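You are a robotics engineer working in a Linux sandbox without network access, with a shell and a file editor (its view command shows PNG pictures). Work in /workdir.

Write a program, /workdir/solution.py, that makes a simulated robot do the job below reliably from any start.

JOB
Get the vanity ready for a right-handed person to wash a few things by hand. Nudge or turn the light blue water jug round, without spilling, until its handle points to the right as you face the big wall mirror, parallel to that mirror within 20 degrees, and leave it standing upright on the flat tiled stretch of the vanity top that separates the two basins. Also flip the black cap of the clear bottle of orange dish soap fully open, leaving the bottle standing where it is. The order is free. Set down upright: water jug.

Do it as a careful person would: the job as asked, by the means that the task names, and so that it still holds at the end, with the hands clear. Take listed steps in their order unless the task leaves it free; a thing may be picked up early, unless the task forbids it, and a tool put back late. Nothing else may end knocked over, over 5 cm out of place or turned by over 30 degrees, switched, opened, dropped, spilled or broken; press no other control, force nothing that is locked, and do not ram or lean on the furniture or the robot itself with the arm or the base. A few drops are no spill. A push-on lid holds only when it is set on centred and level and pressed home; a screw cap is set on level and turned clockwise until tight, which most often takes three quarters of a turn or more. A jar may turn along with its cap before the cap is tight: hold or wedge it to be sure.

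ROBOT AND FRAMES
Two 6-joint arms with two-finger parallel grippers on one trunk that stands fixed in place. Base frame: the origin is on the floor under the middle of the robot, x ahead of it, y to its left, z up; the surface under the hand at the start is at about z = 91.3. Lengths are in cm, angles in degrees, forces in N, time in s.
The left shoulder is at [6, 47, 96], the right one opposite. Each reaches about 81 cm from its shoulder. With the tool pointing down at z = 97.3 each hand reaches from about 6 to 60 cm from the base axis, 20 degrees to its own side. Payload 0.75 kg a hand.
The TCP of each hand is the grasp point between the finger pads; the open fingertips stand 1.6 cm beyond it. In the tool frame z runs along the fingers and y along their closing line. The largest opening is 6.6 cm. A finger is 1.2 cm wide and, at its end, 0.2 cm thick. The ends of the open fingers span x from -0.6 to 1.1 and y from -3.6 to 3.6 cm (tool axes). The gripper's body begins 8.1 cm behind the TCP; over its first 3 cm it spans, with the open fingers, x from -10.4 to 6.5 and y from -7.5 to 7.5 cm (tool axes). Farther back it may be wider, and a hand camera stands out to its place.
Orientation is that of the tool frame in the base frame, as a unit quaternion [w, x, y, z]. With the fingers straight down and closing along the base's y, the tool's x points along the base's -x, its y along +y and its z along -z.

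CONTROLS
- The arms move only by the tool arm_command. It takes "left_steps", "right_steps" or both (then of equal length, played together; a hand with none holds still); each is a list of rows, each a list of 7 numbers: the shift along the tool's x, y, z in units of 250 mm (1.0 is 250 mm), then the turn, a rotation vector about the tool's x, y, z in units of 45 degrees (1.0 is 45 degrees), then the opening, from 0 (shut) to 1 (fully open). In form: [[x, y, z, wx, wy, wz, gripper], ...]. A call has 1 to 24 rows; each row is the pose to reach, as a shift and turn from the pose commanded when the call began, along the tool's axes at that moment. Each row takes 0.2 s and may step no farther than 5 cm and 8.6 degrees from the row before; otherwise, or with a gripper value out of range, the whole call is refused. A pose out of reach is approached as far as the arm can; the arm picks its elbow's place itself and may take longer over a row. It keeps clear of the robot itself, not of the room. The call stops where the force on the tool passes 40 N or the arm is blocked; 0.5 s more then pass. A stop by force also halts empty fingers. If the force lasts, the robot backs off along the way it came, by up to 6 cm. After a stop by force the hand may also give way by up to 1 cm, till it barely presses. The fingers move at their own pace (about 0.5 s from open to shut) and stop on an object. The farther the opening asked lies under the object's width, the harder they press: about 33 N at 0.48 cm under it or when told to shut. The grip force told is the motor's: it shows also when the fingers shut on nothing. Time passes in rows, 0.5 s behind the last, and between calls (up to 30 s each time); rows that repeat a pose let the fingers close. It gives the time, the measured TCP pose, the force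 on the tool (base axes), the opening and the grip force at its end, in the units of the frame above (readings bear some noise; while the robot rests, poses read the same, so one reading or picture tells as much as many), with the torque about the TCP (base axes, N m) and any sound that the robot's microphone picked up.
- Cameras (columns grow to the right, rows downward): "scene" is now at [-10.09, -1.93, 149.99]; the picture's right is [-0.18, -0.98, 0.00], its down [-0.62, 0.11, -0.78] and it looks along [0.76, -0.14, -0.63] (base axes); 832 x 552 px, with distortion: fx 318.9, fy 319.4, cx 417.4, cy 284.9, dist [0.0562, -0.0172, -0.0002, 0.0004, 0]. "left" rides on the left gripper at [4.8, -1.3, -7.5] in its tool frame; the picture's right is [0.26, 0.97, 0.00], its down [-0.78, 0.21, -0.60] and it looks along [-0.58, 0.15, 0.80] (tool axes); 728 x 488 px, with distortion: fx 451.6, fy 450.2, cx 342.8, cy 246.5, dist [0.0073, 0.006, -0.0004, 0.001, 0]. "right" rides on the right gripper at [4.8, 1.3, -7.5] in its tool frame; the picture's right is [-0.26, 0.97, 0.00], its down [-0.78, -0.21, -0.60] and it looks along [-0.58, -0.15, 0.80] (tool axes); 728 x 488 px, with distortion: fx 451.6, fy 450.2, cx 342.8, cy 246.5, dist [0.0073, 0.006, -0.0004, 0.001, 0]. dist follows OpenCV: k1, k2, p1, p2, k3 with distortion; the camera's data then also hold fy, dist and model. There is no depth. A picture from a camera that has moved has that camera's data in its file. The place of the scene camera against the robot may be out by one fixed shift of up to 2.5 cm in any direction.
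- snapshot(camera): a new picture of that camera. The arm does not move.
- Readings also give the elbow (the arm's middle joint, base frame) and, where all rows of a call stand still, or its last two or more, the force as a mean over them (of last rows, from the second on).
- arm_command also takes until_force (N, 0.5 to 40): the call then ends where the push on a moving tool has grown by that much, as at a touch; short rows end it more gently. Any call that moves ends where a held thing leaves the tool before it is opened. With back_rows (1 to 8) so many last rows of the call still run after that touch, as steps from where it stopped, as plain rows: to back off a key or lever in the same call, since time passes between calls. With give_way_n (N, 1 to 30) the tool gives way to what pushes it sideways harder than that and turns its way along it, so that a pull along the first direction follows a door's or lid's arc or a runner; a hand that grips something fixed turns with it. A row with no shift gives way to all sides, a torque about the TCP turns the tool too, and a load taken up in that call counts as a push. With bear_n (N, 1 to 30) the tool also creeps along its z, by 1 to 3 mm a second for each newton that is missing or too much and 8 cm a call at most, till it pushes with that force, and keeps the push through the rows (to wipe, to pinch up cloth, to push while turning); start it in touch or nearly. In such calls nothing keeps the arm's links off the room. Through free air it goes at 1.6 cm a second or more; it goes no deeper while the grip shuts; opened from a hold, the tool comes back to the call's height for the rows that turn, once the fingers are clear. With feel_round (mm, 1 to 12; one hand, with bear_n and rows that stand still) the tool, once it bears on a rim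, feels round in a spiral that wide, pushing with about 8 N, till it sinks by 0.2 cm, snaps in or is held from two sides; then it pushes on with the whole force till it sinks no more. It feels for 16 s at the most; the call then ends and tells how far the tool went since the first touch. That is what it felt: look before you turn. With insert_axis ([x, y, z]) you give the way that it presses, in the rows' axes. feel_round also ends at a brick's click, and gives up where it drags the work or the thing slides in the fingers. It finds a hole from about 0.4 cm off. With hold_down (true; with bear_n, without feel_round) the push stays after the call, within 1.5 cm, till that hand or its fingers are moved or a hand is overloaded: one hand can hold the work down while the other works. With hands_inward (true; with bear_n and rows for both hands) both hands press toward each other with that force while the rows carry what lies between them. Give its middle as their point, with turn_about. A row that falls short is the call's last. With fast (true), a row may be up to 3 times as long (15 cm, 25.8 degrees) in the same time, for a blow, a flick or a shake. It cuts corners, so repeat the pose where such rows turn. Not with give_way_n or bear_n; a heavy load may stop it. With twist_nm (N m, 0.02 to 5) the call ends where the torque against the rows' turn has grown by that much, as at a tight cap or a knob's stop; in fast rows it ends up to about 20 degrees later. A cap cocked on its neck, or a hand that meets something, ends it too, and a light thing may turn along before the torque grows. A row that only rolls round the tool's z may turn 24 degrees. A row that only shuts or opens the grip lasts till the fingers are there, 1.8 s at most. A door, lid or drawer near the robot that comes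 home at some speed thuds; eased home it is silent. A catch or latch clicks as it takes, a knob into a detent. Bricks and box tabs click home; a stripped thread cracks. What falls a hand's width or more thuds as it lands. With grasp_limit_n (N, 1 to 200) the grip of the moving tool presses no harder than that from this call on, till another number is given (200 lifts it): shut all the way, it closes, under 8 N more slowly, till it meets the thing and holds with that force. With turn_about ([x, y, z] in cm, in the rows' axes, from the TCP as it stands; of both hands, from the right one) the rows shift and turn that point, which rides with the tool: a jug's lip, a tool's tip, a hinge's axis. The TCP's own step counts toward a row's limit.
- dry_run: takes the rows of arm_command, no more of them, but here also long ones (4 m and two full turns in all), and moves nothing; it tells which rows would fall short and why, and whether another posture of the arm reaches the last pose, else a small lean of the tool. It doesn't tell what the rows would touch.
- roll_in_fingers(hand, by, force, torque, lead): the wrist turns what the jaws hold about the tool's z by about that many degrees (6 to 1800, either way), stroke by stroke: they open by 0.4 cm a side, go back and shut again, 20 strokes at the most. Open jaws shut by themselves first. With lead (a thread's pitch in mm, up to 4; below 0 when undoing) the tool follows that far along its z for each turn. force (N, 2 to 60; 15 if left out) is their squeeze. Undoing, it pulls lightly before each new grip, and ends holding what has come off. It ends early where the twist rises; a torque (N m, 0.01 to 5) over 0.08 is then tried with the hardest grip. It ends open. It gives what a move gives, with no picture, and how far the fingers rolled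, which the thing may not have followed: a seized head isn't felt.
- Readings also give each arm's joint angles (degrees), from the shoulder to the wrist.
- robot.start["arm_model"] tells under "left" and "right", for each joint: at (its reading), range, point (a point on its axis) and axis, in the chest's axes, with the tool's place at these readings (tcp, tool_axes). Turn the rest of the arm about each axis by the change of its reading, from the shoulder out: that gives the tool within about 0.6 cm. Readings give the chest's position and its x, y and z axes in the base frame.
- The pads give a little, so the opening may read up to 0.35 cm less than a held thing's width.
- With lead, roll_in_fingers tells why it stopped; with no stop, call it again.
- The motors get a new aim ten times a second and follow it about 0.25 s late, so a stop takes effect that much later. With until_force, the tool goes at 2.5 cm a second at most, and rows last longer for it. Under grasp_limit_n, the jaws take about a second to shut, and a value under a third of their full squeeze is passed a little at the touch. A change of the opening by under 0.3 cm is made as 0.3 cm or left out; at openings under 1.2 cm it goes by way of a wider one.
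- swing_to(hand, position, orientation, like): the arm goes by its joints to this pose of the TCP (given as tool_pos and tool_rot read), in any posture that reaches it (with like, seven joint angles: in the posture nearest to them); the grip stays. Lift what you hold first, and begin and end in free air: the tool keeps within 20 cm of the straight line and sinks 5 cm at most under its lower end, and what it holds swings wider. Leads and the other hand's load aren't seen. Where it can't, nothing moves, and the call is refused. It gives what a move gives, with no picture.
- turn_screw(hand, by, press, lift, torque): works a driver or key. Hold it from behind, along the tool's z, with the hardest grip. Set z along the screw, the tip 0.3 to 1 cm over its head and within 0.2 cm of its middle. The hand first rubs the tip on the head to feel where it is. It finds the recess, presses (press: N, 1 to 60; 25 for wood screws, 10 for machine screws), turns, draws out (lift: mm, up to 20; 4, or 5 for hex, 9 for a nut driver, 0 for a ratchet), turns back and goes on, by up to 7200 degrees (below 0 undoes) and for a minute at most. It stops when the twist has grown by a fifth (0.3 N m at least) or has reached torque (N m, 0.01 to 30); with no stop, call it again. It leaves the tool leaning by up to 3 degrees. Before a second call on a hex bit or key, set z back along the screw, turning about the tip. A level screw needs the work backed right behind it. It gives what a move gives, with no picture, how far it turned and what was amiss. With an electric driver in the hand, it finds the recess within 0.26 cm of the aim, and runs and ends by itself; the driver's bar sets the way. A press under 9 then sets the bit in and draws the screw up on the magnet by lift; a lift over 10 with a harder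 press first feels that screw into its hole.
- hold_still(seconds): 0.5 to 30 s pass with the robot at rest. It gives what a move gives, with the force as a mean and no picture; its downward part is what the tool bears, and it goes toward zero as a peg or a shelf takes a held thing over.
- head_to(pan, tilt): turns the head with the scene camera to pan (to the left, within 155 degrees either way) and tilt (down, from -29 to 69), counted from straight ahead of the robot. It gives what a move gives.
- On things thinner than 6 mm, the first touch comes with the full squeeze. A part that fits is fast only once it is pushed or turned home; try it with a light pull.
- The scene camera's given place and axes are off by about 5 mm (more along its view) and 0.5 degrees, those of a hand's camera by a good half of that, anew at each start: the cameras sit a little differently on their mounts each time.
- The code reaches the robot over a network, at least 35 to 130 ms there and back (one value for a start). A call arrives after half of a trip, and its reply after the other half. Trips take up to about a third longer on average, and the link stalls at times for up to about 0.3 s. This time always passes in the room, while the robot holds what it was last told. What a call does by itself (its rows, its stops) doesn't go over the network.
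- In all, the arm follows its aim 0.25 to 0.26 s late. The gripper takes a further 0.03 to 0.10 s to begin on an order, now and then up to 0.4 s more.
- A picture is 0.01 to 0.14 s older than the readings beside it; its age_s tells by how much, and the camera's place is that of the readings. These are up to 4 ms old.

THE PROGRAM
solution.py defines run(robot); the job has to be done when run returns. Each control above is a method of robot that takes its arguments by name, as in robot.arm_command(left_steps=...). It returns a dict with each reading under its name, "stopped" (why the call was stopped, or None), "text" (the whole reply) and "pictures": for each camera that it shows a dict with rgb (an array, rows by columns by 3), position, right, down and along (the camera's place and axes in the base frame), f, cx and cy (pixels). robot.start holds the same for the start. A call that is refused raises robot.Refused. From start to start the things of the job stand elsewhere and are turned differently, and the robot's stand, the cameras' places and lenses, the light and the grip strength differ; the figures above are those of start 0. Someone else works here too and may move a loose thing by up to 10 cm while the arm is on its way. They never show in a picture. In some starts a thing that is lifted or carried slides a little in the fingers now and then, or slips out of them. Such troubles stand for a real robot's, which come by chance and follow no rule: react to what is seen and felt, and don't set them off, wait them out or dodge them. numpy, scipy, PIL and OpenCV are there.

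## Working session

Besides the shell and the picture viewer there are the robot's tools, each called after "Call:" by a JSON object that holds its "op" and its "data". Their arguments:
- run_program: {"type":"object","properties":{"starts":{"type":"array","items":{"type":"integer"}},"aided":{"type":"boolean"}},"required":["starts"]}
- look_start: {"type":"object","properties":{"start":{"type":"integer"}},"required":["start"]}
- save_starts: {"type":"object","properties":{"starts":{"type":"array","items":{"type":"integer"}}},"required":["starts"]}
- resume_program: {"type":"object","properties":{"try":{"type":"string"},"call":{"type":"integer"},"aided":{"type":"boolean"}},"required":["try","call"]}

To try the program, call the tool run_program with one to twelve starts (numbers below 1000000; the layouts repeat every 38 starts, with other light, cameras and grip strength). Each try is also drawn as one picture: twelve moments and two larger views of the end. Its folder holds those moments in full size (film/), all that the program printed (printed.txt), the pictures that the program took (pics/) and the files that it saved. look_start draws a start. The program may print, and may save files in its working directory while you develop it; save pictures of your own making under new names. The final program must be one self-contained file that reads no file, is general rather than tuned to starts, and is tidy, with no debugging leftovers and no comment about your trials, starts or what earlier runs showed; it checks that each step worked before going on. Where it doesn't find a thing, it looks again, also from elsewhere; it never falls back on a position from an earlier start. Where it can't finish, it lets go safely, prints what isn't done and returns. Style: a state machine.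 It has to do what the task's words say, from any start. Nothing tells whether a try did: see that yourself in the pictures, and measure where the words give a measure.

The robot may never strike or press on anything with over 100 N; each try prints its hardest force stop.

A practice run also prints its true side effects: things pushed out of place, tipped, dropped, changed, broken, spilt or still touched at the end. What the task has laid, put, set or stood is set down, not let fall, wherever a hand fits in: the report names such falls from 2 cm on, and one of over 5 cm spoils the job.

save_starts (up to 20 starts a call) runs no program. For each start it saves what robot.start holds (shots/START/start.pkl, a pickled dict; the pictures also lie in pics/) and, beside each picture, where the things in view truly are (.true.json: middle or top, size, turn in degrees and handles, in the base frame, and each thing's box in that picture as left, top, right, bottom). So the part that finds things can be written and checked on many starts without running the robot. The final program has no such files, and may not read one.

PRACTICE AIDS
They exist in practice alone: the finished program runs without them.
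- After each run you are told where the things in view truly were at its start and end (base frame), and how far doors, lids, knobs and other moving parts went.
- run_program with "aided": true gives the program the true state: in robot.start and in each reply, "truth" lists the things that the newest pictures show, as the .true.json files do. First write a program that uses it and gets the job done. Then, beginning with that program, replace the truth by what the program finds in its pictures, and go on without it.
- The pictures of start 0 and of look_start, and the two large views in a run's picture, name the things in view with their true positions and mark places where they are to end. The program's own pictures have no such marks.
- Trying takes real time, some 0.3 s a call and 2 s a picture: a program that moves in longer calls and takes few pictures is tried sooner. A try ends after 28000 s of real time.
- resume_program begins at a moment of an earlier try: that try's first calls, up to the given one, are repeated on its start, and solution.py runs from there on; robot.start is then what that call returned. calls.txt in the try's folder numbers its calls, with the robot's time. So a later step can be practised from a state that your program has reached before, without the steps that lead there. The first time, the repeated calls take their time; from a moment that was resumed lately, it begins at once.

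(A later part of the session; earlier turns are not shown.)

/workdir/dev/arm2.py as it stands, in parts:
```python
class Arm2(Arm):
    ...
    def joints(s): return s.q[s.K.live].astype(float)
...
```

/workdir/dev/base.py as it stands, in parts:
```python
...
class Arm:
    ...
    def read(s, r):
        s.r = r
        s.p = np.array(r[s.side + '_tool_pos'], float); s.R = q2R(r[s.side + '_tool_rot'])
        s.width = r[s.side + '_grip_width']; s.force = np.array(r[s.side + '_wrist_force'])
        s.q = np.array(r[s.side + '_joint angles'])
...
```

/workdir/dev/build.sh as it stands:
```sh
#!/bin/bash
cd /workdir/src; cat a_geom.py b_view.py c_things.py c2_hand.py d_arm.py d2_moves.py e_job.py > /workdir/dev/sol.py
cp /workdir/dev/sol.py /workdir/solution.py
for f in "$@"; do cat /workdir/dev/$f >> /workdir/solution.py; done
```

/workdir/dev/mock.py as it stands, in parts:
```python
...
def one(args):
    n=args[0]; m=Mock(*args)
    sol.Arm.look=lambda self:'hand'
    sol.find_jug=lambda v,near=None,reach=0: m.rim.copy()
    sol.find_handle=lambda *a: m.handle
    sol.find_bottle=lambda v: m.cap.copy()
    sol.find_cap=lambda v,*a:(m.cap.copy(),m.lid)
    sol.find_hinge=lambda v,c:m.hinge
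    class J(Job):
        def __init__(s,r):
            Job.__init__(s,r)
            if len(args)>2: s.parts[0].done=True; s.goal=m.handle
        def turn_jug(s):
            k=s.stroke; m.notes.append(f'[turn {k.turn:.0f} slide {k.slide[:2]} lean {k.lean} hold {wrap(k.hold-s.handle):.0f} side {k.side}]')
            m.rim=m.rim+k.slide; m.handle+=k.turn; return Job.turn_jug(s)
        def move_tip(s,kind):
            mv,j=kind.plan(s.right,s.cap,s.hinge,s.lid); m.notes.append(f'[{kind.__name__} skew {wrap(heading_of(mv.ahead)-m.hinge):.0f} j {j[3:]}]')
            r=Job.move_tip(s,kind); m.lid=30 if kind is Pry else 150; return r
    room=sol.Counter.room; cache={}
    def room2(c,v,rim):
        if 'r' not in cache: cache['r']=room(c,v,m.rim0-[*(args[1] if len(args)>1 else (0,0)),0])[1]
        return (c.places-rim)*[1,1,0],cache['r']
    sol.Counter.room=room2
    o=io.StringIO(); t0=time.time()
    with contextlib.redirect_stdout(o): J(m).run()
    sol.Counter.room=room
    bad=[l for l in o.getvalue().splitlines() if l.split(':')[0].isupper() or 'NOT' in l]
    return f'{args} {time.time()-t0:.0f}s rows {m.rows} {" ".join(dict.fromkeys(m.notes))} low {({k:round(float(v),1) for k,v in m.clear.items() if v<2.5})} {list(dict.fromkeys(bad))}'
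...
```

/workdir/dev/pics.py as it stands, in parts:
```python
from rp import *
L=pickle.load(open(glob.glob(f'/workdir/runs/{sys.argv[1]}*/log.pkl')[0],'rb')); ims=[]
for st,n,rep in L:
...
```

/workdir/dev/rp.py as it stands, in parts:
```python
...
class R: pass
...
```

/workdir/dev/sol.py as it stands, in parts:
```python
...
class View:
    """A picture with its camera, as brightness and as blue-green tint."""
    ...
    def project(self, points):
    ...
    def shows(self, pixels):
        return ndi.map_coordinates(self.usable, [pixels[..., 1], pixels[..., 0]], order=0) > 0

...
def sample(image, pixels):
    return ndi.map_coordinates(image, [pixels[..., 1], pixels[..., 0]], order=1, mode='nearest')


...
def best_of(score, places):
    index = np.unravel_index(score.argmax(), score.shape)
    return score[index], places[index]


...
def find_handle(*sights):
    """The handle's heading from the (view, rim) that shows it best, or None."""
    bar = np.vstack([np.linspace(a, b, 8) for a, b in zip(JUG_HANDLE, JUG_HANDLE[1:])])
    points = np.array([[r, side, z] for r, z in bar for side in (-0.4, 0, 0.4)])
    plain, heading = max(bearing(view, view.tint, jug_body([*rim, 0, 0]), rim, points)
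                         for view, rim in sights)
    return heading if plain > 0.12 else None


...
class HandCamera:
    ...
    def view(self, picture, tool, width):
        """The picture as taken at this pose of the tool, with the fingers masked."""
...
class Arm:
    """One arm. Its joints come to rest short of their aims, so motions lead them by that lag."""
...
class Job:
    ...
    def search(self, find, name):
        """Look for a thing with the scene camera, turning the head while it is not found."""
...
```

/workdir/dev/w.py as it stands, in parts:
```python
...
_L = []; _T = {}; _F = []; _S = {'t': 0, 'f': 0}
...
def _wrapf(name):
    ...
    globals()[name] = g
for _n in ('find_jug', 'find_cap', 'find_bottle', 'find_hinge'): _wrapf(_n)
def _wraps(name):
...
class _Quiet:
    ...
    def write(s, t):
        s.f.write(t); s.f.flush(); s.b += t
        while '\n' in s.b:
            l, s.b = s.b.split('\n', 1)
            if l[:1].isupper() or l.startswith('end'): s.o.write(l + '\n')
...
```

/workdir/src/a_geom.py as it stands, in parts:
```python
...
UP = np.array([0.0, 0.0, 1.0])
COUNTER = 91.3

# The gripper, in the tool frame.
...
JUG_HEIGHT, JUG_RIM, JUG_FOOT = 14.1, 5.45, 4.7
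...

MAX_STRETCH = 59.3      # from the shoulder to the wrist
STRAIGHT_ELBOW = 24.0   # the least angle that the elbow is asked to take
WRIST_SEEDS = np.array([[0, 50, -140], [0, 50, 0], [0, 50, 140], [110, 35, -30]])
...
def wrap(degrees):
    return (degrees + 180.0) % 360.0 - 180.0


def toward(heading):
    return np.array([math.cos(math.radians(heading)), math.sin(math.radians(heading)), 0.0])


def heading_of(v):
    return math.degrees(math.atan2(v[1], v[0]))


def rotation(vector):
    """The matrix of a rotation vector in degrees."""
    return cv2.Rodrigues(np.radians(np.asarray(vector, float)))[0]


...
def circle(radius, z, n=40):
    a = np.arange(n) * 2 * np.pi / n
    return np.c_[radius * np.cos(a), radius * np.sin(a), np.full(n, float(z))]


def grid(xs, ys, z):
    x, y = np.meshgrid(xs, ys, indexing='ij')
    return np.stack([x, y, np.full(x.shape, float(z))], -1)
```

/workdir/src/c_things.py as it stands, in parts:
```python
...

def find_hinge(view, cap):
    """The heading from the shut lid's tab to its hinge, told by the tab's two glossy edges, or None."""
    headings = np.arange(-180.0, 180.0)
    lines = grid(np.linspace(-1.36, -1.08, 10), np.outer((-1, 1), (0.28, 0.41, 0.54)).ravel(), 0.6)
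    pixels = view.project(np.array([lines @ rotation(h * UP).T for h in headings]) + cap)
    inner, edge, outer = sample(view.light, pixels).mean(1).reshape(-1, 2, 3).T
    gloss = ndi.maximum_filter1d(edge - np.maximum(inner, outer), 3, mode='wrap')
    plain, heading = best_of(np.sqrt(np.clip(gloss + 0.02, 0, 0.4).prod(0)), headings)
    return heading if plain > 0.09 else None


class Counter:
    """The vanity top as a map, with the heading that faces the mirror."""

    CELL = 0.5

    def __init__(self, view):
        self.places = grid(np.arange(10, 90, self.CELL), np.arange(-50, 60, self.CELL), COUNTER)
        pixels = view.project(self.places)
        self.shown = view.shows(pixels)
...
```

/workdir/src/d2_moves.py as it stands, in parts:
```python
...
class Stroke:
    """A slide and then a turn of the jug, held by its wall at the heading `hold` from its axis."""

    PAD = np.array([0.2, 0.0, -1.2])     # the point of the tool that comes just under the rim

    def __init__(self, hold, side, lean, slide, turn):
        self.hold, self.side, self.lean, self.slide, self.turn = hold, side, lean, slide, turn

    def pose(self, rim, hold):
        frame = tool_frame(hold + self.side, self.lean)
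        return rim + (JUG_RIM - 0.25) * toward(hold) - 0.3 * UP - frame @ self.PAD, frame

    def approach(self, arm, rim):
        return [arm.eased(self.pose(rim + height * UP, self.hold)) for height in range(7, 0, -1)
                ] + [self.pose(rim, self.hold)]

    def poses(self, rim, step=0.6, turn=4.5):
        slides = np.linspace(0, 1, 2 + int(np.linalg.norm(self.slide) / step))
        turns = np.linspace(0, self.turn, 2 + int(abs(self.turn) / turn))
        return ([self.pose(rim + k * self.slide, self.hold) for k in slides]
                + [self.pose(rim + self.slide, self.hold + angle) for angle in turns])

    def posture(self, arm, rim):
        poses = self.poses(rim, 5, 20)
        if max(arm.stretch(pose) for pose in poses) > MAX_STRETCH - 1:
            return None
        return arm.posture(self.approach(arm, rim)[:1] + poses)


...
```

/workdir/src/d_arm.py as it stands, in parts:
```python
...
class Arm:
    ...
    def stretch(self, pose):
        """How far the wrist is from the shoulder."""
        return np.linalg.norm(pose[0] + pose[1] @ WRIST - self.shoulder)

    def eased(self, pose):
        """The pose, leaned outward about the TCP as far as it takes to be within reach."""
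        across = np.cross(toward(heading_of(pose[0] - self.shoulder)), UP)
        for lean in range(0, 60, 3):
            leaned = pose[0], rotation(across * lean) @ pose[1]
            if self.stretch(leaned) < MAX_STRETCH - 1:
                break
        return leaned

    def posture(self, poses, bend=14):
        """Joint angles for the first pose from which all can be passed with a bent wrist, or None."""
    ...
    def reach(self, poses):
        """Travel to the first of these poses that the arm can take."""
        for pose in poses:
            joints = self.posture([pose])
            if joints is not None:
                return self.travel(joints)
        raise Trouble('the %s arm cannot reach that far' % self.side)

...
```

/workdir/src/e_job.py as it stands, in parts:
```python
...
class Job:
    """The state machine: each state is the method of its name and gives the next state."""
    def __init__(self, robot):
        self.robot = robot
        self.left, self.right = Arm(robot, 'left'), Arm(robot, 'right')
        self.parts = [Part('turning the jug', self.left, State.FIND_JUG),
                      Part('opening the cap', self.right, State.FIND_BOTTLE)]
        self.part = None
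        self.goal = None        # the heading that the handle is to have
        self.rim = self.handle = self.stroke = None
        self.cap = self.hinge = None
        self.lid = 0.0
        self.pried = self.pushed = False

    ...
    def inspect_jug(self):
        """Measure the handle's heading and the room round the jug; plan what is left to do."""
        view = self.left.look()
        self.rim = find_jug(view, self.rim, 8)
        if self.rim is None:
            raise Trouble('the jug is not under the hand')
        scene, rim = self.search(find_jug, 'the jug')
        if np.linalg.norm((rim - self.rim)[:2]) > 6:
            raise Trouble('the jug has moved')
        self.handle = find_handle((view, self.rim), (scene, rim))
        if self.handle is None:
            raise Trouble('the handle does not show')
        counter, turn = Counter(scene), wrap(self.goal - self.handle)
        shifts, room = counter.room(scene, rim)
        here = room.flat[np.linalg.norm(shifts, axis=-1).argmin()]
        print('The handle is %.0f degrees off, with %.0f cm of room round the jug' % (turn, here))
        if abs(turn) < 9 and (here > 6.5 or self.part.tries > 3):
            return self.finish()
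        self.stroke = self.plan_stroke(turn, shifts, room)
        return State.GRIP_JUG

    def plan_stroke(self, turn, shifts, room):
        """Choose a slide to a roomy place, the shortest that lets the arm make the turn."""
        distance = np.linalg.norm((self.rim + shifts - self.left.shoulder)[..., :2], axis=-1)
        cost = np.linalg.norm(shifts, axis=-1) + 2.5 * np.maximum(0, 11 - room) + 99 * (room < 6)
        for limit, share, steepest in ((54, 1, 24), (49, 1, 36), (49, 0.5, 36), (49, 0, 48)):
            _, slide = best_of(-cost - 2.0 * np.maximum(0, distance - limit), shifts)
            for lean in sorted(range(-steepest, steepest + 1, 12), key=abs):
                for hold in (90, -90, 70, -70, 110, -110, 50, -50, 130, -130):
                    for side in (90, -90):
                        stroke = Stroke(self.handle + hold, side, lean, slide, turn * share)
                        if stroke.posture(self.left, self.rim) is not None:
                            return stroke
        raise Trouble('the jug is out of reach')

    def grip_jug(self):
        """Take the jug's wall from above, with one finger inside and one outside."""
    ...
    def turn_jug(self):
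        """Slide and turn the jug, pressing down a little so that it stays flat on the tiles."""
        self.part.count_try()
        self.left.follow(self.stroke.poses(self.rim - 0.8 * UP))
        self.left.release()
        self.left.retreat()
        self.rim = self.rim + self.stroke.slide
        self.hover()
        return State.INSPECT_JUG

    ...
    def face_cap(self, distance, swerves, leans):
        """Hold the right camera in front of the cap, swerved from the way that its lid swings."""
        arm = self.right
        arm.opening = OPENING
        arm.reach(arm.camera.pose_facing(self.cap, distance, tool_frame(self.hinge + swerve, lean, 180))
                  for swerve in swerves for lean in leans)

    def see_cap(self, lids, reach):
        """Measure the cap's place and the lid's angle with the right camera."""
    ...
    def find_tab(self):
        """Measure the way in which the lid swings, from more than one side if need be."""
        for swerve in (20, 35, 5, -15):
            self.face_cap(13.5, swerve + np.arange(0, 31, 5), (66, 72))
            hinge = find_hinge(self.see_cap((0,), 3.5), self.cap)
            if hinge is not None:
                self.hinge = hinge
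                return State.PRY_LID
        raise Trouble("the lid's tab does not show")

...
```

View /workdir/view/a.png

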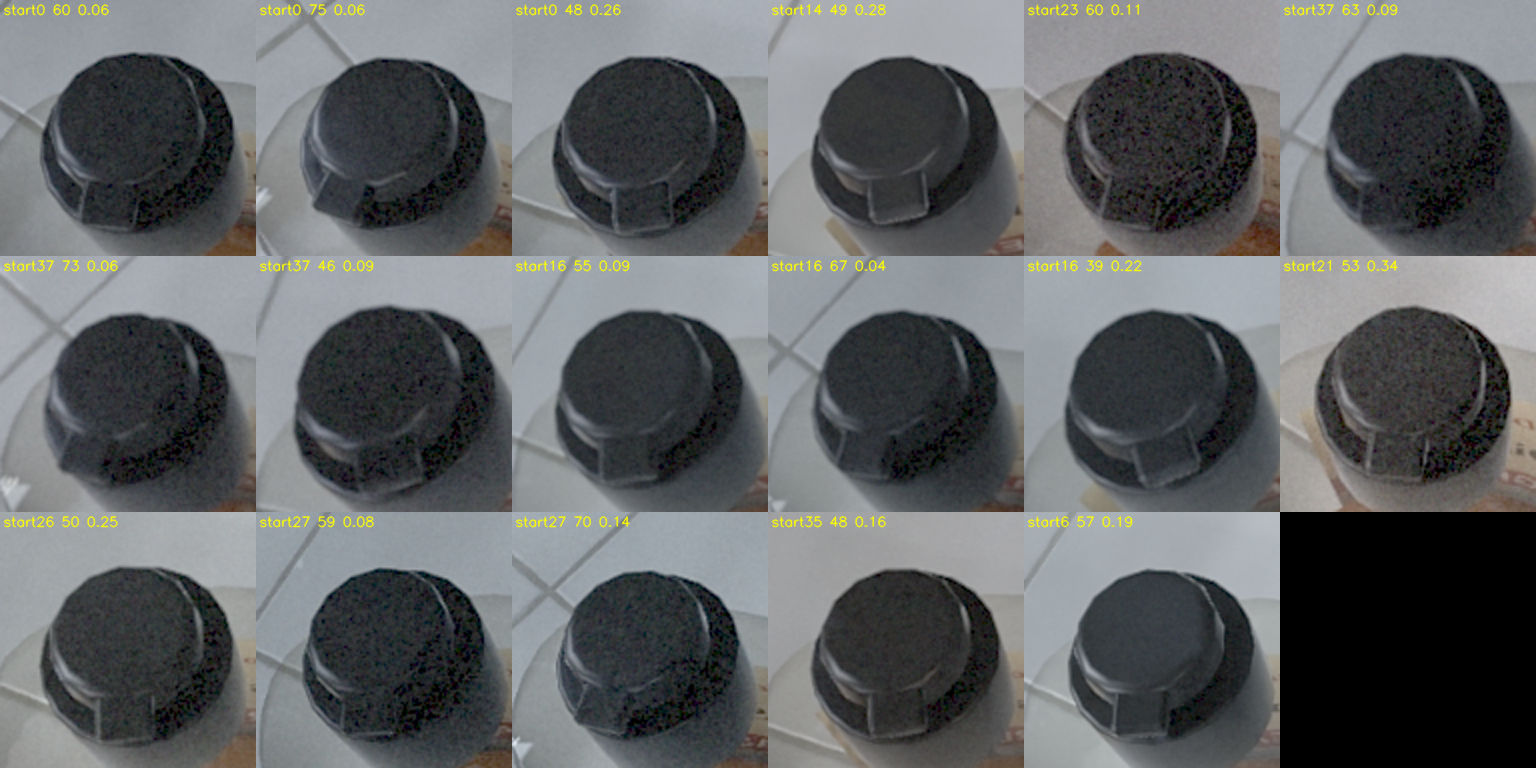

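```bash
cd /workdir/src; python3 - <<'E'
import re
def sub(f,a,b):
    s=open(f).read(); assert s.count(a)==1,(f,a,s.count(a)); open(f,'w').write(s.replace(a,b))
sub('a_geom.py',"MAX_STRETCH = 59.3      # from the shoulder to the wrist\n","EASY_STRETCH, MAX_STRETCH = 56.5, 59.3      # from the shoulder to the wrist\n")
sub('a_geom.py',"COUNTER = 91.3\n","HEADINGS = np.arange(-180.0, 180.0)\nCOUNTER = 91.3\n")
sub('d_arm.py','''    def eased(self, pose):
        """The pose, leaned outward about the TCP as far as it takes to be within reach."""
        across = np.cross(toward(heading_of(pose[0] - self.shoulder)), UP)
        for lean in range(0, 60, 3):
            leaned = pose[0], rotation(across * lean) @ pose[1]
            if self.stretch(leaned) < MAX_STRETCH - 1:
                break
        return leaned
''','''    def eased(self, pose, back=0.0):
        """The pose, drawn back along the fingers and leaned outward till it is within reach."""
        across = np.cross(toward(heading_of(pose[0] - self.shoulder)), UP)
        for lean in range(0, 60, 3):
            frame = rotation(across * lean) @ pose[1]
            place = pose[0] - back * frame[:, 2]
            if self.stretch((place, frame)) < MAX_STRETCH - 1:
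                break
        return place, frame
''')
sub('d_arm.py','''        """Travel to the first of these poses that the arm can take."""
        for pose in poses:
''','''        """Travel to the first of these poses that the arm can take, with ease if possible."""
        for pose in sorted(poses, key=lambda pose: self.stretch(pose) > EASY_STRETCH):
''')
sub('d2_moves.py','''        return [arm.eased(self.pose(rim + height * UP, self.hold)) for height in range(7, 0, -1)
                ] + [self.pose(rim, self.hold)]
''','''        """Poses along the fingers down to the hold, with the rim in the camera's sight."""
        pose = self.pose(rim, self.hold)
        return [arm.eased(pose, back) for back in range(8, 0, -1)] + [pose]
''')
s=open('c_things.py').read()
a=s.index('def find_hinge'); b=s.index('class Counter')
s=s[:a]+'''def tab_gloss(view, cap):
    """For each heading of the hinge, how plainly the tab across from it shows its two glossy edges."""
    lines = grid(np.linspace(-1.36, -1.08, 10), np.outer((-1, 1), (0.28, 0.41, 0.54)).ravel(), 0.6)
    pixels = view.project(np.array([lines @ rotation(h * UP).T for h in HEADINGS]) + cap)
    inner, edge, outer = sample(view.light, pixels).mean(1).reshape(-1, 2, 3).T
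    gloss = ndi.maximum_filter1d(edge - np.maximum(inner, outer), 3, mode='wrap')
    return np.sqrt(np.clip(gloss + 0.02, 0, 0.4).prod(0))


def find_hinge(gloss):
    """The heading at which the gloss stands well out from all others, or None."""
    plain, heading = best_of(gloss, HEADINGS)
    others = gloss[np.abs(wrap(HEADINGS - heading)) > 15]
    return heading if plain > 1.4 * others.max() + 0.05 else None


'''+s[b:]
open('c_things.py','w').write(s)
sub('e_job.py','''        for swerve in (20, 35, 5, -15):
            self.face_cap(13.5, swerve + np.arange(0, 31, 5), (66, 72))
            hinge = find_hinge(self.see_cap((0,), 3.5), self.cap)
''','''        gloss = 0.0
        for swerve in (5, -5, 15, -15, 25, 0):
            self.face_cap(13.5, swerve + np.arange(0, 41, 5), (66, 72))
            gloss = gloss + tab_gloss(self.see_cap((0,), 3.5), self.cap)
            hinge = find_hinge(gloss)
''')
sub('e_job.py',"        if abs(turn) < 9 and (here > 6.5 or self.part.tries > 3):","        if abs(turn) < min(8 + self.part.tries, 12) and (here > 6.5 or self.part.tries > 3):")
sub('e_job.py','''                for hold in (90, -90, 70, -70, 110, -110, 50, -50, 130, -130):
                    for side in (90, -90):
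                        stroke = Stroke(self.handle + hold, side, lean, slide, turn * share)
                        if stroke.posture(self.left, self.rim) is not None:
                            return stroke
''','''                for hold, side in Stroke.GRIPS:
                    stroke = Stroke(self.handle + hold, side, lean, slide, turn * share)
                    if ((hold, side) not in self.grips_tried
                            and stroke.posture(self.left, self.rim) is not None):
                        self.grips_tried.append((hold, side))
                        return stroke
''')
sub('e_job.py',"        self.rim = self.handle = self.stroke = None\n","        self.rim = self.handle = self.stroke = None\n        self.grips_tried = []   # since the last stroke that went through\n")
sub('e_job.py',"        self.rim = self.rim + self.stroke.slide\n","        self.rim, self.grips_tried = self.rim + self.stroke.slide, []\n")
sub('d2_moves.py',"    PAD = np.array([0.2, 0.0, -1.2])     # the point of the tool that comes just under the rim\n","""    PAD = np.array([0.2, 0.0, -1.2])     # the point of the tool that comes just under the rim
    GRIPS = list(itertools.product((90, -90, 70, -70, 110, -110, 50, -50, 130, -130), (90, -90)))
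""")
E
cd ../dev
python3 - <<'E'
s=open('w.py').read()
s=s.replace("for _n in ('find_jug', 'find_cap', 'find_bottle', 'find_hinge'): _wrapf(_n)","""for _n in ('find_jug', 'find_cap', 'find_bottle'): _wrapf(_n)
_tg = tab_gloss
def tab_gloss(v, cap):
    g = _tg(v, cap); k = g.argmax(); _L.append((_S.get('state'), 'find_hinge', (v.position, v.axes, [], (cap,))))
    print('   gloss from %.0f: %.3f at %.0f, others %.3f' % (heading_of(cap - v.position), g[k], HEADINGS[k], g[np.abs(wrap(HEADINGS - HEADINGS[k])) > 15].max())); return g""")
open('w.py','w').write(s)
s=open('mock.py').read()
s=s.replace("sol.find_hinge=lambda v,c:m.hinge","sol.find_hinge=lambda g:m.hinge; sol.tab_gloss=lambda v,c:0")
s=s.replace("        def turn_jug(s):","""        def grip_jug(s):
            a=s.left; P,F=s.stroke.approach(a,s.rim)[0]; v=View(m.start['pictures']['left']); v=a.camera.view(m.start['pictures']['left'],(P,F),6.6)
            m.notes.append('vis %.2f'%v.shows(v.project(circle(JUG_RIM,0)+s.rim)).mean()); return Job.grip_jug(s)
        def find_tab(s):
            r=Job.find_tab(s); F=s.right.pose()[1]; m.notes.append('tabview %.0f'%heading_of(F@s.right.camera.axes[:,2])); return r
        def check_lid(s):
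            r=Job.check_lid(s) if m.lid<100 else None
            if r: F=s.right.pose()[1]; m.notes.append('checkview %.0f e%.0f'%(heading_of(F@s.right.camera.axes[:,2]),s.right.joints[2]))
            return r or Job.check_lid(s)
        def turn_jug(s):""")
s=s.replace(" j {j[3:]}]","]")
open('mock.py','w').write(s)
E
bash build.sh w.py; OMP_NUM_THREADS=1 timeout 560 python3 mock.py 2>&1 | sed 's/\[Pry skew 4\] //; s/\[Push skew 15\] //'
```

```text
(0,) 4s rows 443 vis 0.35 [turn 166 slide [ 0.2 -0.7] lean 0 hold -90 side -90] tabview 44 checkview 89 e72 low {'find_tab': 2.0} []
(1,) 3s rows 389 vis 0.65 [turn 70 slide [ 0.1 -1. ] lean 0 hold -90 side 90] tabview 38 checkview 79 e68 low {'find_tab': 1.8} []
(2,) 3s rows 421 vis 0.60 [turn 99 slide [-0.2  0.9] lean 0 hold -90 side 90] tabview 39 checkview 89 e69 low {'find_tab': 1.8} []
(3,) 4s rows 442 vis 0.38 [turn -78 slide [1.3 0.3] lean 0 hold 90 side -90] tabview 44 checkview 89 e72 low {'find_tab': 1.9} []
(4,) 3s rows 427 vis 0.62 [turn 48 slide [ 2.9 -3.2] lean 0 hold 90 side 90] tabview 39 checkview 89 e69 low {'find_tab': 2.0} []
(5,) 3s rows 416 vis 0.33 [turn -152 slide [1.3 0.3] lean 0 hold 90 side -90] tabview 44 checkview 89 e74 low {'find_tab': 1.7} []
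(6,) 4s rows 448 vis 0.35 [turn 153 slide [ 0.2 -0.8] lean 24 hold -110 side -90] tabview 39 checkview 89 e70 low {'find_tab': 2.1} []
(7,) 3s rows 418 vis 0.55 [turn 55 slide [-0.2 -0.3] lean 0 hold -90 side 90] tabview 44 checkview 89 e73 low {'find_tab': 1.9} []
(8,) 4s rows 450 vis 0.35 [turn -65 slide [1.1 0.1] lean 0 hold 90 side -90] tabview 39 checkview 89 e70 low {'find_tab': 1.3} []
(9,) 3s rows 415 vis 0.33 [turn -54 slide [ 1.  -0.6] lean 0 hold 90 side -90] tabview 39 checkview 89 e69 low {'find_tab': 2.2} []
(10,) 3s rows 403 vis 0.62 [turn 125 slide [ 0.7 -0.5] lean 0 hold -50 side 90] tabview 44 checkview 89 e73 low {'find_tab': 1.5} []
(11,) 3s rows 400 vis 0.40 [turn -109 slide [1.5 1.2] lean 0 hold 130 side -90] tabview 38 checkview 79 e70 low {'find_tab': 1.5} []
(12,) 3s rows 451 vis 0.35 [turn -109 slide [-0.4  0.8] lean 0 hold 130 side -90] tabview 42 checkview 79 e69 low {'find_tab': 2.2} []
(13,) 3s rows 419 vis 0.75 [turn -87 slide [ 0.4 -0.8] lean 0 hold -110 side 90] tabview 44 checkview 89 e72 low {'find_tab': 1.8} []
(14,) 3s rows 456 vis 0.33 [turn 135 slide [ 1.  -0.4] lean 0 hold -90 side -90] tabview 33 checkview 79 e66 low {'find_tab': 1.7} []
(15,) 3s rows 392 vis 0.65 [turn -41 slide [0.1 0.1] lean 0 hold -130 side 90] tabview 39 checkview 89 e70 low {'find_tab': 1.9} []
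(16,) 3s rows 472 vis 0.45 [turn -179 slide [-11.7  -5.7] lean 24 hold 70 side -90] tabview 39 checkview 89 e71 low {'find_tab': 1.7} []
(17,) 3s rows 432 vis 0.33 [turn -68 slide [0.1 1. ] lean 0 hold 90 side -90] tabview 44 checkview 89 e72 low {'find_tab': 2.2} []
(18,) 3s rows 470 vis 0.35 [turn -115 slide [0.6 0.3] lean 0 hold 90 side -90] tabview 39 checkview 89 e70 low {'find_tab': 1.6} []
(19,) 2s rows 437 vis 0.40 [turn 47 slide [-0.9 -1.7] lean 0 hold -90 side -90] tabview 38 checkview 79 e69 low {'find_tab': 1.6} []
(20,) 4s rows 493 vis 0.35 [turn -175 slide [1.2 1.3] lean 0 hold 90 side -90] tabview 39 checkview 89 e72 low {'find_tab': 1.4} []
(21,) 4s rows 457 vis 0.38 [turn 141 slide [-2.5  5.1] lean 12 hold -70 side -90] tabview 42 checkview 79 e70 low {'find_tab': 1.8} []
(22,) 4s rows 477 vis 0.35 [turn 178 slide [ 0.2 -0. ] lean 0 hold -70 side -90] tabview 38 checkview 79 e68 low {'find_tab': 2.0} []
(23,) 3s rows 432 vis 0.33 [turn -68 slide [1.4 1. ] lean 0 hold 90 side -90] tabview 49 checkview 89 e74 low {'find_tab': 1.7} []
(24,) 2s rows 468 vis 0.33 [turn -102 slide [ 3.1 -0.3] lean 0 hold 90 side -90] tabview 34 checkview 89 e66 low {'find_tab': 1.8} []
(25,) 3s rows 473 vis 0.57 [turn 40 slide [1.2 0.6] lean 0 hold 90 side 90] tabview 39 checkview 89 e69 low {'find_tab': 2.4} []
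(26,) 3s rows 545 vis 0.68 [turn -88 slide [-3.5  3.6] lean 0 hold 90 side 90] vis 0.38 [turn -88 slide [0. 0.] lean 0 hold 130 side -90] tabview 38 checkview 79 e67 low {'find_tab': 1.9} []
(27,) 3s rows 426 vis 0.42 [turn -147 slide [-8.   1.5] lean 12 hold 90 side -90] tabview 39 checkview 89 e71 low {'find_tab': 1.6} []
(28,) 3s rows 414 vis 0.62 [turn 86 slide [-0.1 -0.2] lean 0 hold -90 side 90] tabview 49 checkview 89 e73 low {'find_tab': 2.0} []
(29,) 3s rows 411 vis 0.35 [turn -120 slide [-0.1  0. ] lean 0 hold 90 side -90] tabview 44 checkview 89 e73 low {'find_tab': 1.6} []
(30,) 3s rows 466 vis 0.42 [turn 135 slide [-7.5  2.9] lean 24 hold -90 side -90] tabview 44 checkview 89 e73 low {'find_tab': 2.0} []
(31,) 3s rows 434 vis 0.40 [turn 99 slide [-4.  -0.1] lean 24 hold -130 side -90] tabview 39 checkview 89 e70 low {'find_tab': 1.9} []
(32,) 4s rows 554 vis 0.62 [turn 72 slide [-9.2  5.4] lean -24 hold -50 side 90] vis 0.60 [turn 72 slide [0. 0.] lean 0 hold -90 side 90] tabview 39 checkview 89 e71 low {'find_tab': 1.3} []
(33,) 3s rows 410 vis 0.45 [turn -85 slide [-0.1  4.4] lean 12 hold 130 side -90] tabview 39 checkview 89 e69 low {'find_tab': 1.8} []
(34,) 3s rows 408 vis 0.33 [turn -56 slide [ 0.  -3.2] lean 0 hold 90 side -90] tabview 39 checkview 89 e68 low {'find_tab': 2.2} []
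(35,) 3s rows 441 vis 0.75 [turn -92 slide [-0.7 -1.1] lean 24 hold -110 side 90] tabview 34 checkview 89 e66 low {'find_tab': 1.8} []
(36,) 3s rows 446 vis 0.38 [turn 107 slide [-0.1 -0.4] lean 12 hold -110 side -90] tabview 39 checkview 89 e71 low {'find_tab': 1.7} []
(37,) 4s rows 489 vis 0.47 [turn -166 slide [-11.9  -4.4] lean 36 hold 70 side -90] tabview 42 checkview 89 e54 low {'find_tab': 1.6} []
```

```bash
cd /workdir/dev; cat > vis.py <<'E'
from rp import *
r=R(); r.start=pickle.load(open('/workdir/shots/0/start.pkl','rb')); a=Arm(r,'left'); pic=r.start['pictures']['left']
rim=np.array([40,15,105.4])
for back,dx,dy in [(8,0,0),(8,2,0),(8,0,2),(8,2,2),(8,2,4),(8,4,4),(8,3,5),(10,2,3),(10,3,5),(12,2,3),(12,3,5),(8,-2,0),(8,-2,4),(8,0,5)]:
    out=[]
    for side in(90,-90):
        for lean in(-24,0,24,36):
            s=Stroke(0,side,lean,np.zeros(3),0); P,F=s.pose(rim,0); P=P-back*F[:,2]+dx*F[:,0]-dy*toward(0)
            v=a.camera.view(pic,(P,F),6.6); sh=v.shows(v.project(circle(JUG_RIM,0)+rim)); out.append(sh.mean())
    print(back,dx,dy,np.array(out))
E
python3 vis.py
```

```text
8 0 0 [0.62 0.62 0.72 0.9  0.33 0.35 0.42 0.45]
8 2 0 [0.82 0.82 0.85 0.82 0.38 0.4  0.45 0.5 ]
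8 0 2 [0.62 0.62 0.68 0.82 0.45 0.45 0.5  0.57]
8 2 2 [0.88 0.85 0.88 0.85 0.57 0.57 0.65 0.8 ]
8 2 4 [0.72 0.75 0.85 0.85 0.68 0.65 0.78 0.85]
8 4 4 [0.9  0.88 0.85 0.8  0.82 0.82 0.78 0.7 ]
8 3 5 [0.88 0.85 0.8  0.72 0.88 0.88 0.85 0.82]
10 2 3 [0.78 0.8  0.93 0.95 0.62 0.62 0.7  0.82]
10 3 5 [0.93 0.9  0.9  0.88 0.85 0.85 0.88 0.88]
12 2 3 [0.78 0.82 1.   1.   0.6  0.6  0.7  0.8 ]
12 3 5 [0.85 0.85 0.95 0.95 0.8  0.8  0.93 0.93]
8 -2 0 [0.5  0.5  0.55 0.6  0.25 0.33 0.4  0.47]
8 -2 4 [0.53 0.55 0.57 0.6  0.47 0.47 0.53 0.55]
8 0 5 [0.55 0.6  0.68 0.75 0.57 0.57 0.68 0.7 ]
```

```bash
cd /workdir/src; python3 - <<'E'
def sub(f,a,b):
    s=open(f).read(); assert s.count(a)==1,(f,a,s.count(a)); open(f,'w').write(s.replace(a,b))
sub('d2_moves.py','''        """Poses along the fingers down to the hold, with the rim in the camera's sight."""
        pose = self.pose(rim, self.hold)
        return [arm.eased(pose, back) for back in range(8, 0, -1)] + [pose]
''','''        """Poses from where the camera sees the whole rim, over and then down to the hold."""
        place, frame = self.pose(rim, self.hold)
        aside = -5 * toward(self.hold) - 3 * toward(self.hold + self.side)
        return ([arm.eased((place + share * aside, frame), 9) for share in (1, 0.75, 0.5, 0.25)]
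                + [arm.eased((place, frame), back) for back in range(9, 0, -1)] + [(place, frame)])
''')
E
cd ../dev; bash build.sh w.py; OMP_NUM_THREADS=1 timeout 560 python3 mock.py 2>&1 | sed 's/\[Pry skew 4\] //; s/\[Push skew 15\] //; s/tabview.*low/low/; s/rows [0-9]* //'
```

```text
(0,) 4s vis 0.90 [turn 166 slide [ 0.2 -0.7] lean 0 hold -90 side -90] low {'find_tab': 2.0} []
(1,) 5s vis 0.90 [turn 70 slide [ 0.1 -1. ] lean 0 hold -90 side 90] low {'find_tab': 1.8} []
(2,) 4s vis 0.82 [turn 99 slide [-0.2  0.9] lean 0 hold -90 side 90] low {'find_tab': 1.8} []
(3,) 4s vis 0.90 [turn -78 slide [1.3 0.3] lean 0 hold 90 side -90] low {'find_tab': 1.9} []
(4,) 5s vis 0.90 [turn 48 slide [ 2.9 -3.2] lean 0 hold 90 side 90] low {'find_tab': 2.0} []
(5,) 4s vis 0.78 [turn -152 slide [1.3 0.3] lean 0 hold 90 side -90] low {'find_tab': 1.7} []
(6,) 5s vis 0.90 [turn 153 slide [ 0.2 -0.8] lean 24 hold -110 side -90] low {'find_tab': 2.1} []
(7,) 5s vis 0.75 [turn 55 slide [-0.2 -0.3] lean 0 hold -90 side 90] low {'find_tab': 1.9} []
(8,) 4s vis 0.90 [turn -65 slide [1.1 0.1] lean 0 hold 90 side -90] low {'find_tab': 1.3} []
(9,) 4s vis 0.90 [turn -54 slide [ 1.  -0.6] lean 0 hold 90 side -90] low {'find_tab': 2.2} []
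(10,) 3s vis 0.90 [turn 125 slide [ 0.7 -0.5] lean 0 hold -50 side 90] low {'find_tab': 1.5} []
(11,) 3s vis 0.85 [turn -109 slide [1.5 1.2] lean 0 hold 130 side -90] low {'find_tab': 1.5} []
(12,) 3s vis 0.80 [turn -109 slide [-0.4  0.8] lean 0 hold 130 side -90] low {'find_tab': 2.2} []
(13,) 3s vis 0.90 [turn -87 slide [ 0.4 -0.8] lean 0 hold -110 side 90] low {'find_tab': 1.8} []
(14,) 3s vis 0.80 [turn 135 slide [ 1.  -0.4] lean 0 hold -90 side -90] low {'find_tab': 1.7} []
(15,) 3s vis 0.88 [turn -41 slide [0.1 0.1] lean 0 hold -130 side 90] low {'find_tab': 1.9} []
(16,) 3s vis 0.88 [turn -179 slide [-11.7  -5.7] lean 24 hold 70 side -90] low {'find_tab': 1.7} []
(17,) 4s vis 0.82 [turn -68 slide [0.1 1. ] lean 0 hold 90 side -90] low {'find_tab': 2.2} []
(18,) 2s vis 0.88 [turn -115 slide [0.6 0.3] lean 0 hold 90 side -90] low {'find_tab': 1.6} []
(19,) 2s vis 0.80 [turn 47 slide [-0.9 -1.7] lean 0 hold -90 side -90] low {'find_tab': 1.6} []
(20,) 3s vis 0.75 [turn -175 slide [1.2 1.3] lean 0 hold 90 side -90] low {'find_tab': 1.4} []
(21,) 3s vis 0.88 [turn 141 slide [-2.5  5.1] lean 12 hold -70 side -90] low {'find_tab': 1.8} []
(22,) 5s vis 0.82 [turn 178 slide [ 0.2 -0. ] lean 0 hold -70 side -90] low {'find_tab': 2.0} []
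(23,) 4s vis 0.82 [turn -68 slide [1.4 1. ] lean 0 hold 90 side -90] low {'find_tab': 1.7} []
(24,) 3s vis 0.82 [turn -102 slide [ 3.1 -0.3] lean 0 hold 90 side -90] low {'find_tab': 1.8} []
(25,) 2s vis 0.80 [turn 40 slide [1.2 0.6] lean 0 hold 90 side 90] low {'find_tab': 2.4} []
(26,) 3s vis 0.90 [turn -88 slide [-3.5  3.6] lean 0 hold 90 side 90] vis 0.88 [turn -88 slide [0. 0.] lean 0 hold 130 side -90] low {'find_tab': 1.9} []
(27,) 3s vis 0.82 [turn -147 slide [-8.   1.5] lean 12 hold 90 side -90] low {'find_tab': 1.6} []
(28,) 2s vis 0.90 [turn 86 slide [-0.1 -0.2] lean 0 hold -90 side 90] low {'find_tab': 2.0} []
(29,) 2s vis 0.88 [turn -120 slide [-0.1  0. ] lean 0 hold 90 side -90] low {'find_tab': 1.6} []
(30,) 3s vis 0.90 [turn 135 slide [-7.5  2.9] lean 24 hold -90 side -90] low {'find_tab': 2.0} []
(31,) 3s vis 0.90 [turn 99 slide [-4.  -0.1] lean 24 hold -130 side -90] low {'find_tab': 1.9} []
(32,) 4s vis 0.78 [turn 72 slide [-9.2  5.4] lean -24 hold -50 side 90] vis 0.88 [turn 72 slide [0. 0.] lean 0 hold -90 side 90] low {'find_tab': 1.3} []
(33,) 2s vis 0.93 [turn -85 slide [-0.1  4.4] lean 12 hold 130 side -90] low {'find_tab': 1.8} []
(34,) 2s vis 0.78 [turn -56 slide [ 0.  -3.2] lean 0 hold 90 side -90] low {'find_tab': 2.2} []
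(35,) 3s vis 0.95 [turn -92 slide [-0.7 -1.1] lean 24 hold -110 side 90] low {'find_tab': 1.8} []
(36,) 2s vis 0.82 [turn 107 slide [-0.1 -0.4] lean 12 hold -110 side -90] low {'find_tab': 1.7} []
(37,) 3s vis 0.93 [turn -166 slide [-11.9  -4.4] lean 36 hold 70 side -90] low {'find_tab': 1.6} []
```

```bash
cd /workdir/dev; cat > sm.py <<'E'
import sys,glob,re
# short summary of the logs of a run:  python3 sm.py 023
for d in sorted(glob.glob(f'/workdir/runs/{sys.argv[1]}*')):
    try: L=open(d+'/full.txt').read().splitlines()
    except OSError: continue
    out=[];st=''
    for l in L:
        if re.match(r'[a-z_]+ t=',l): st=l.split()[0]; continue
        m=re.search(r'share ([\d.]+)',l)
        if 'find_jug' in l and m and (st=='grip_jug' or float(m[1])<.7): out.append(f'{st[0]}J{m[1]}')
        elif 'find_cap' in l and m and float(m[1])<.78: out.append(f'{st}C{m[1]}')
        elif 'stroke' in l: out.append('['+re.sub(r'\s+',' ',l.strip()[7:])+']')
        elif 'grip 0' in l: out.append('w'+l.split()[3])
        elif 'gloss' in l: out.append('('+l.strip()[11:]+')')
        elif 'force' in l and int(l.split()[1])>=30: out.append('F'+l.split()[1])
        elif 'place' in l and '6 moves' in l: out.append('P6'+l[l.index('['):l.index(']')+1])
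        elif 'SOUND' in l: out.append(l.strip()[:90])
        elif l.startswith('The lid'): out.append('L'+l.split()[4])
        elif l.startswith('The handle'): out.append('H'+l.split()[3])
        elif l[:1].isupper() and not l.startswith('Done'): out.append('!!'+l)
    print(d.split('/')[-1],' '.join(out))
E
```

```text
(no output)
```

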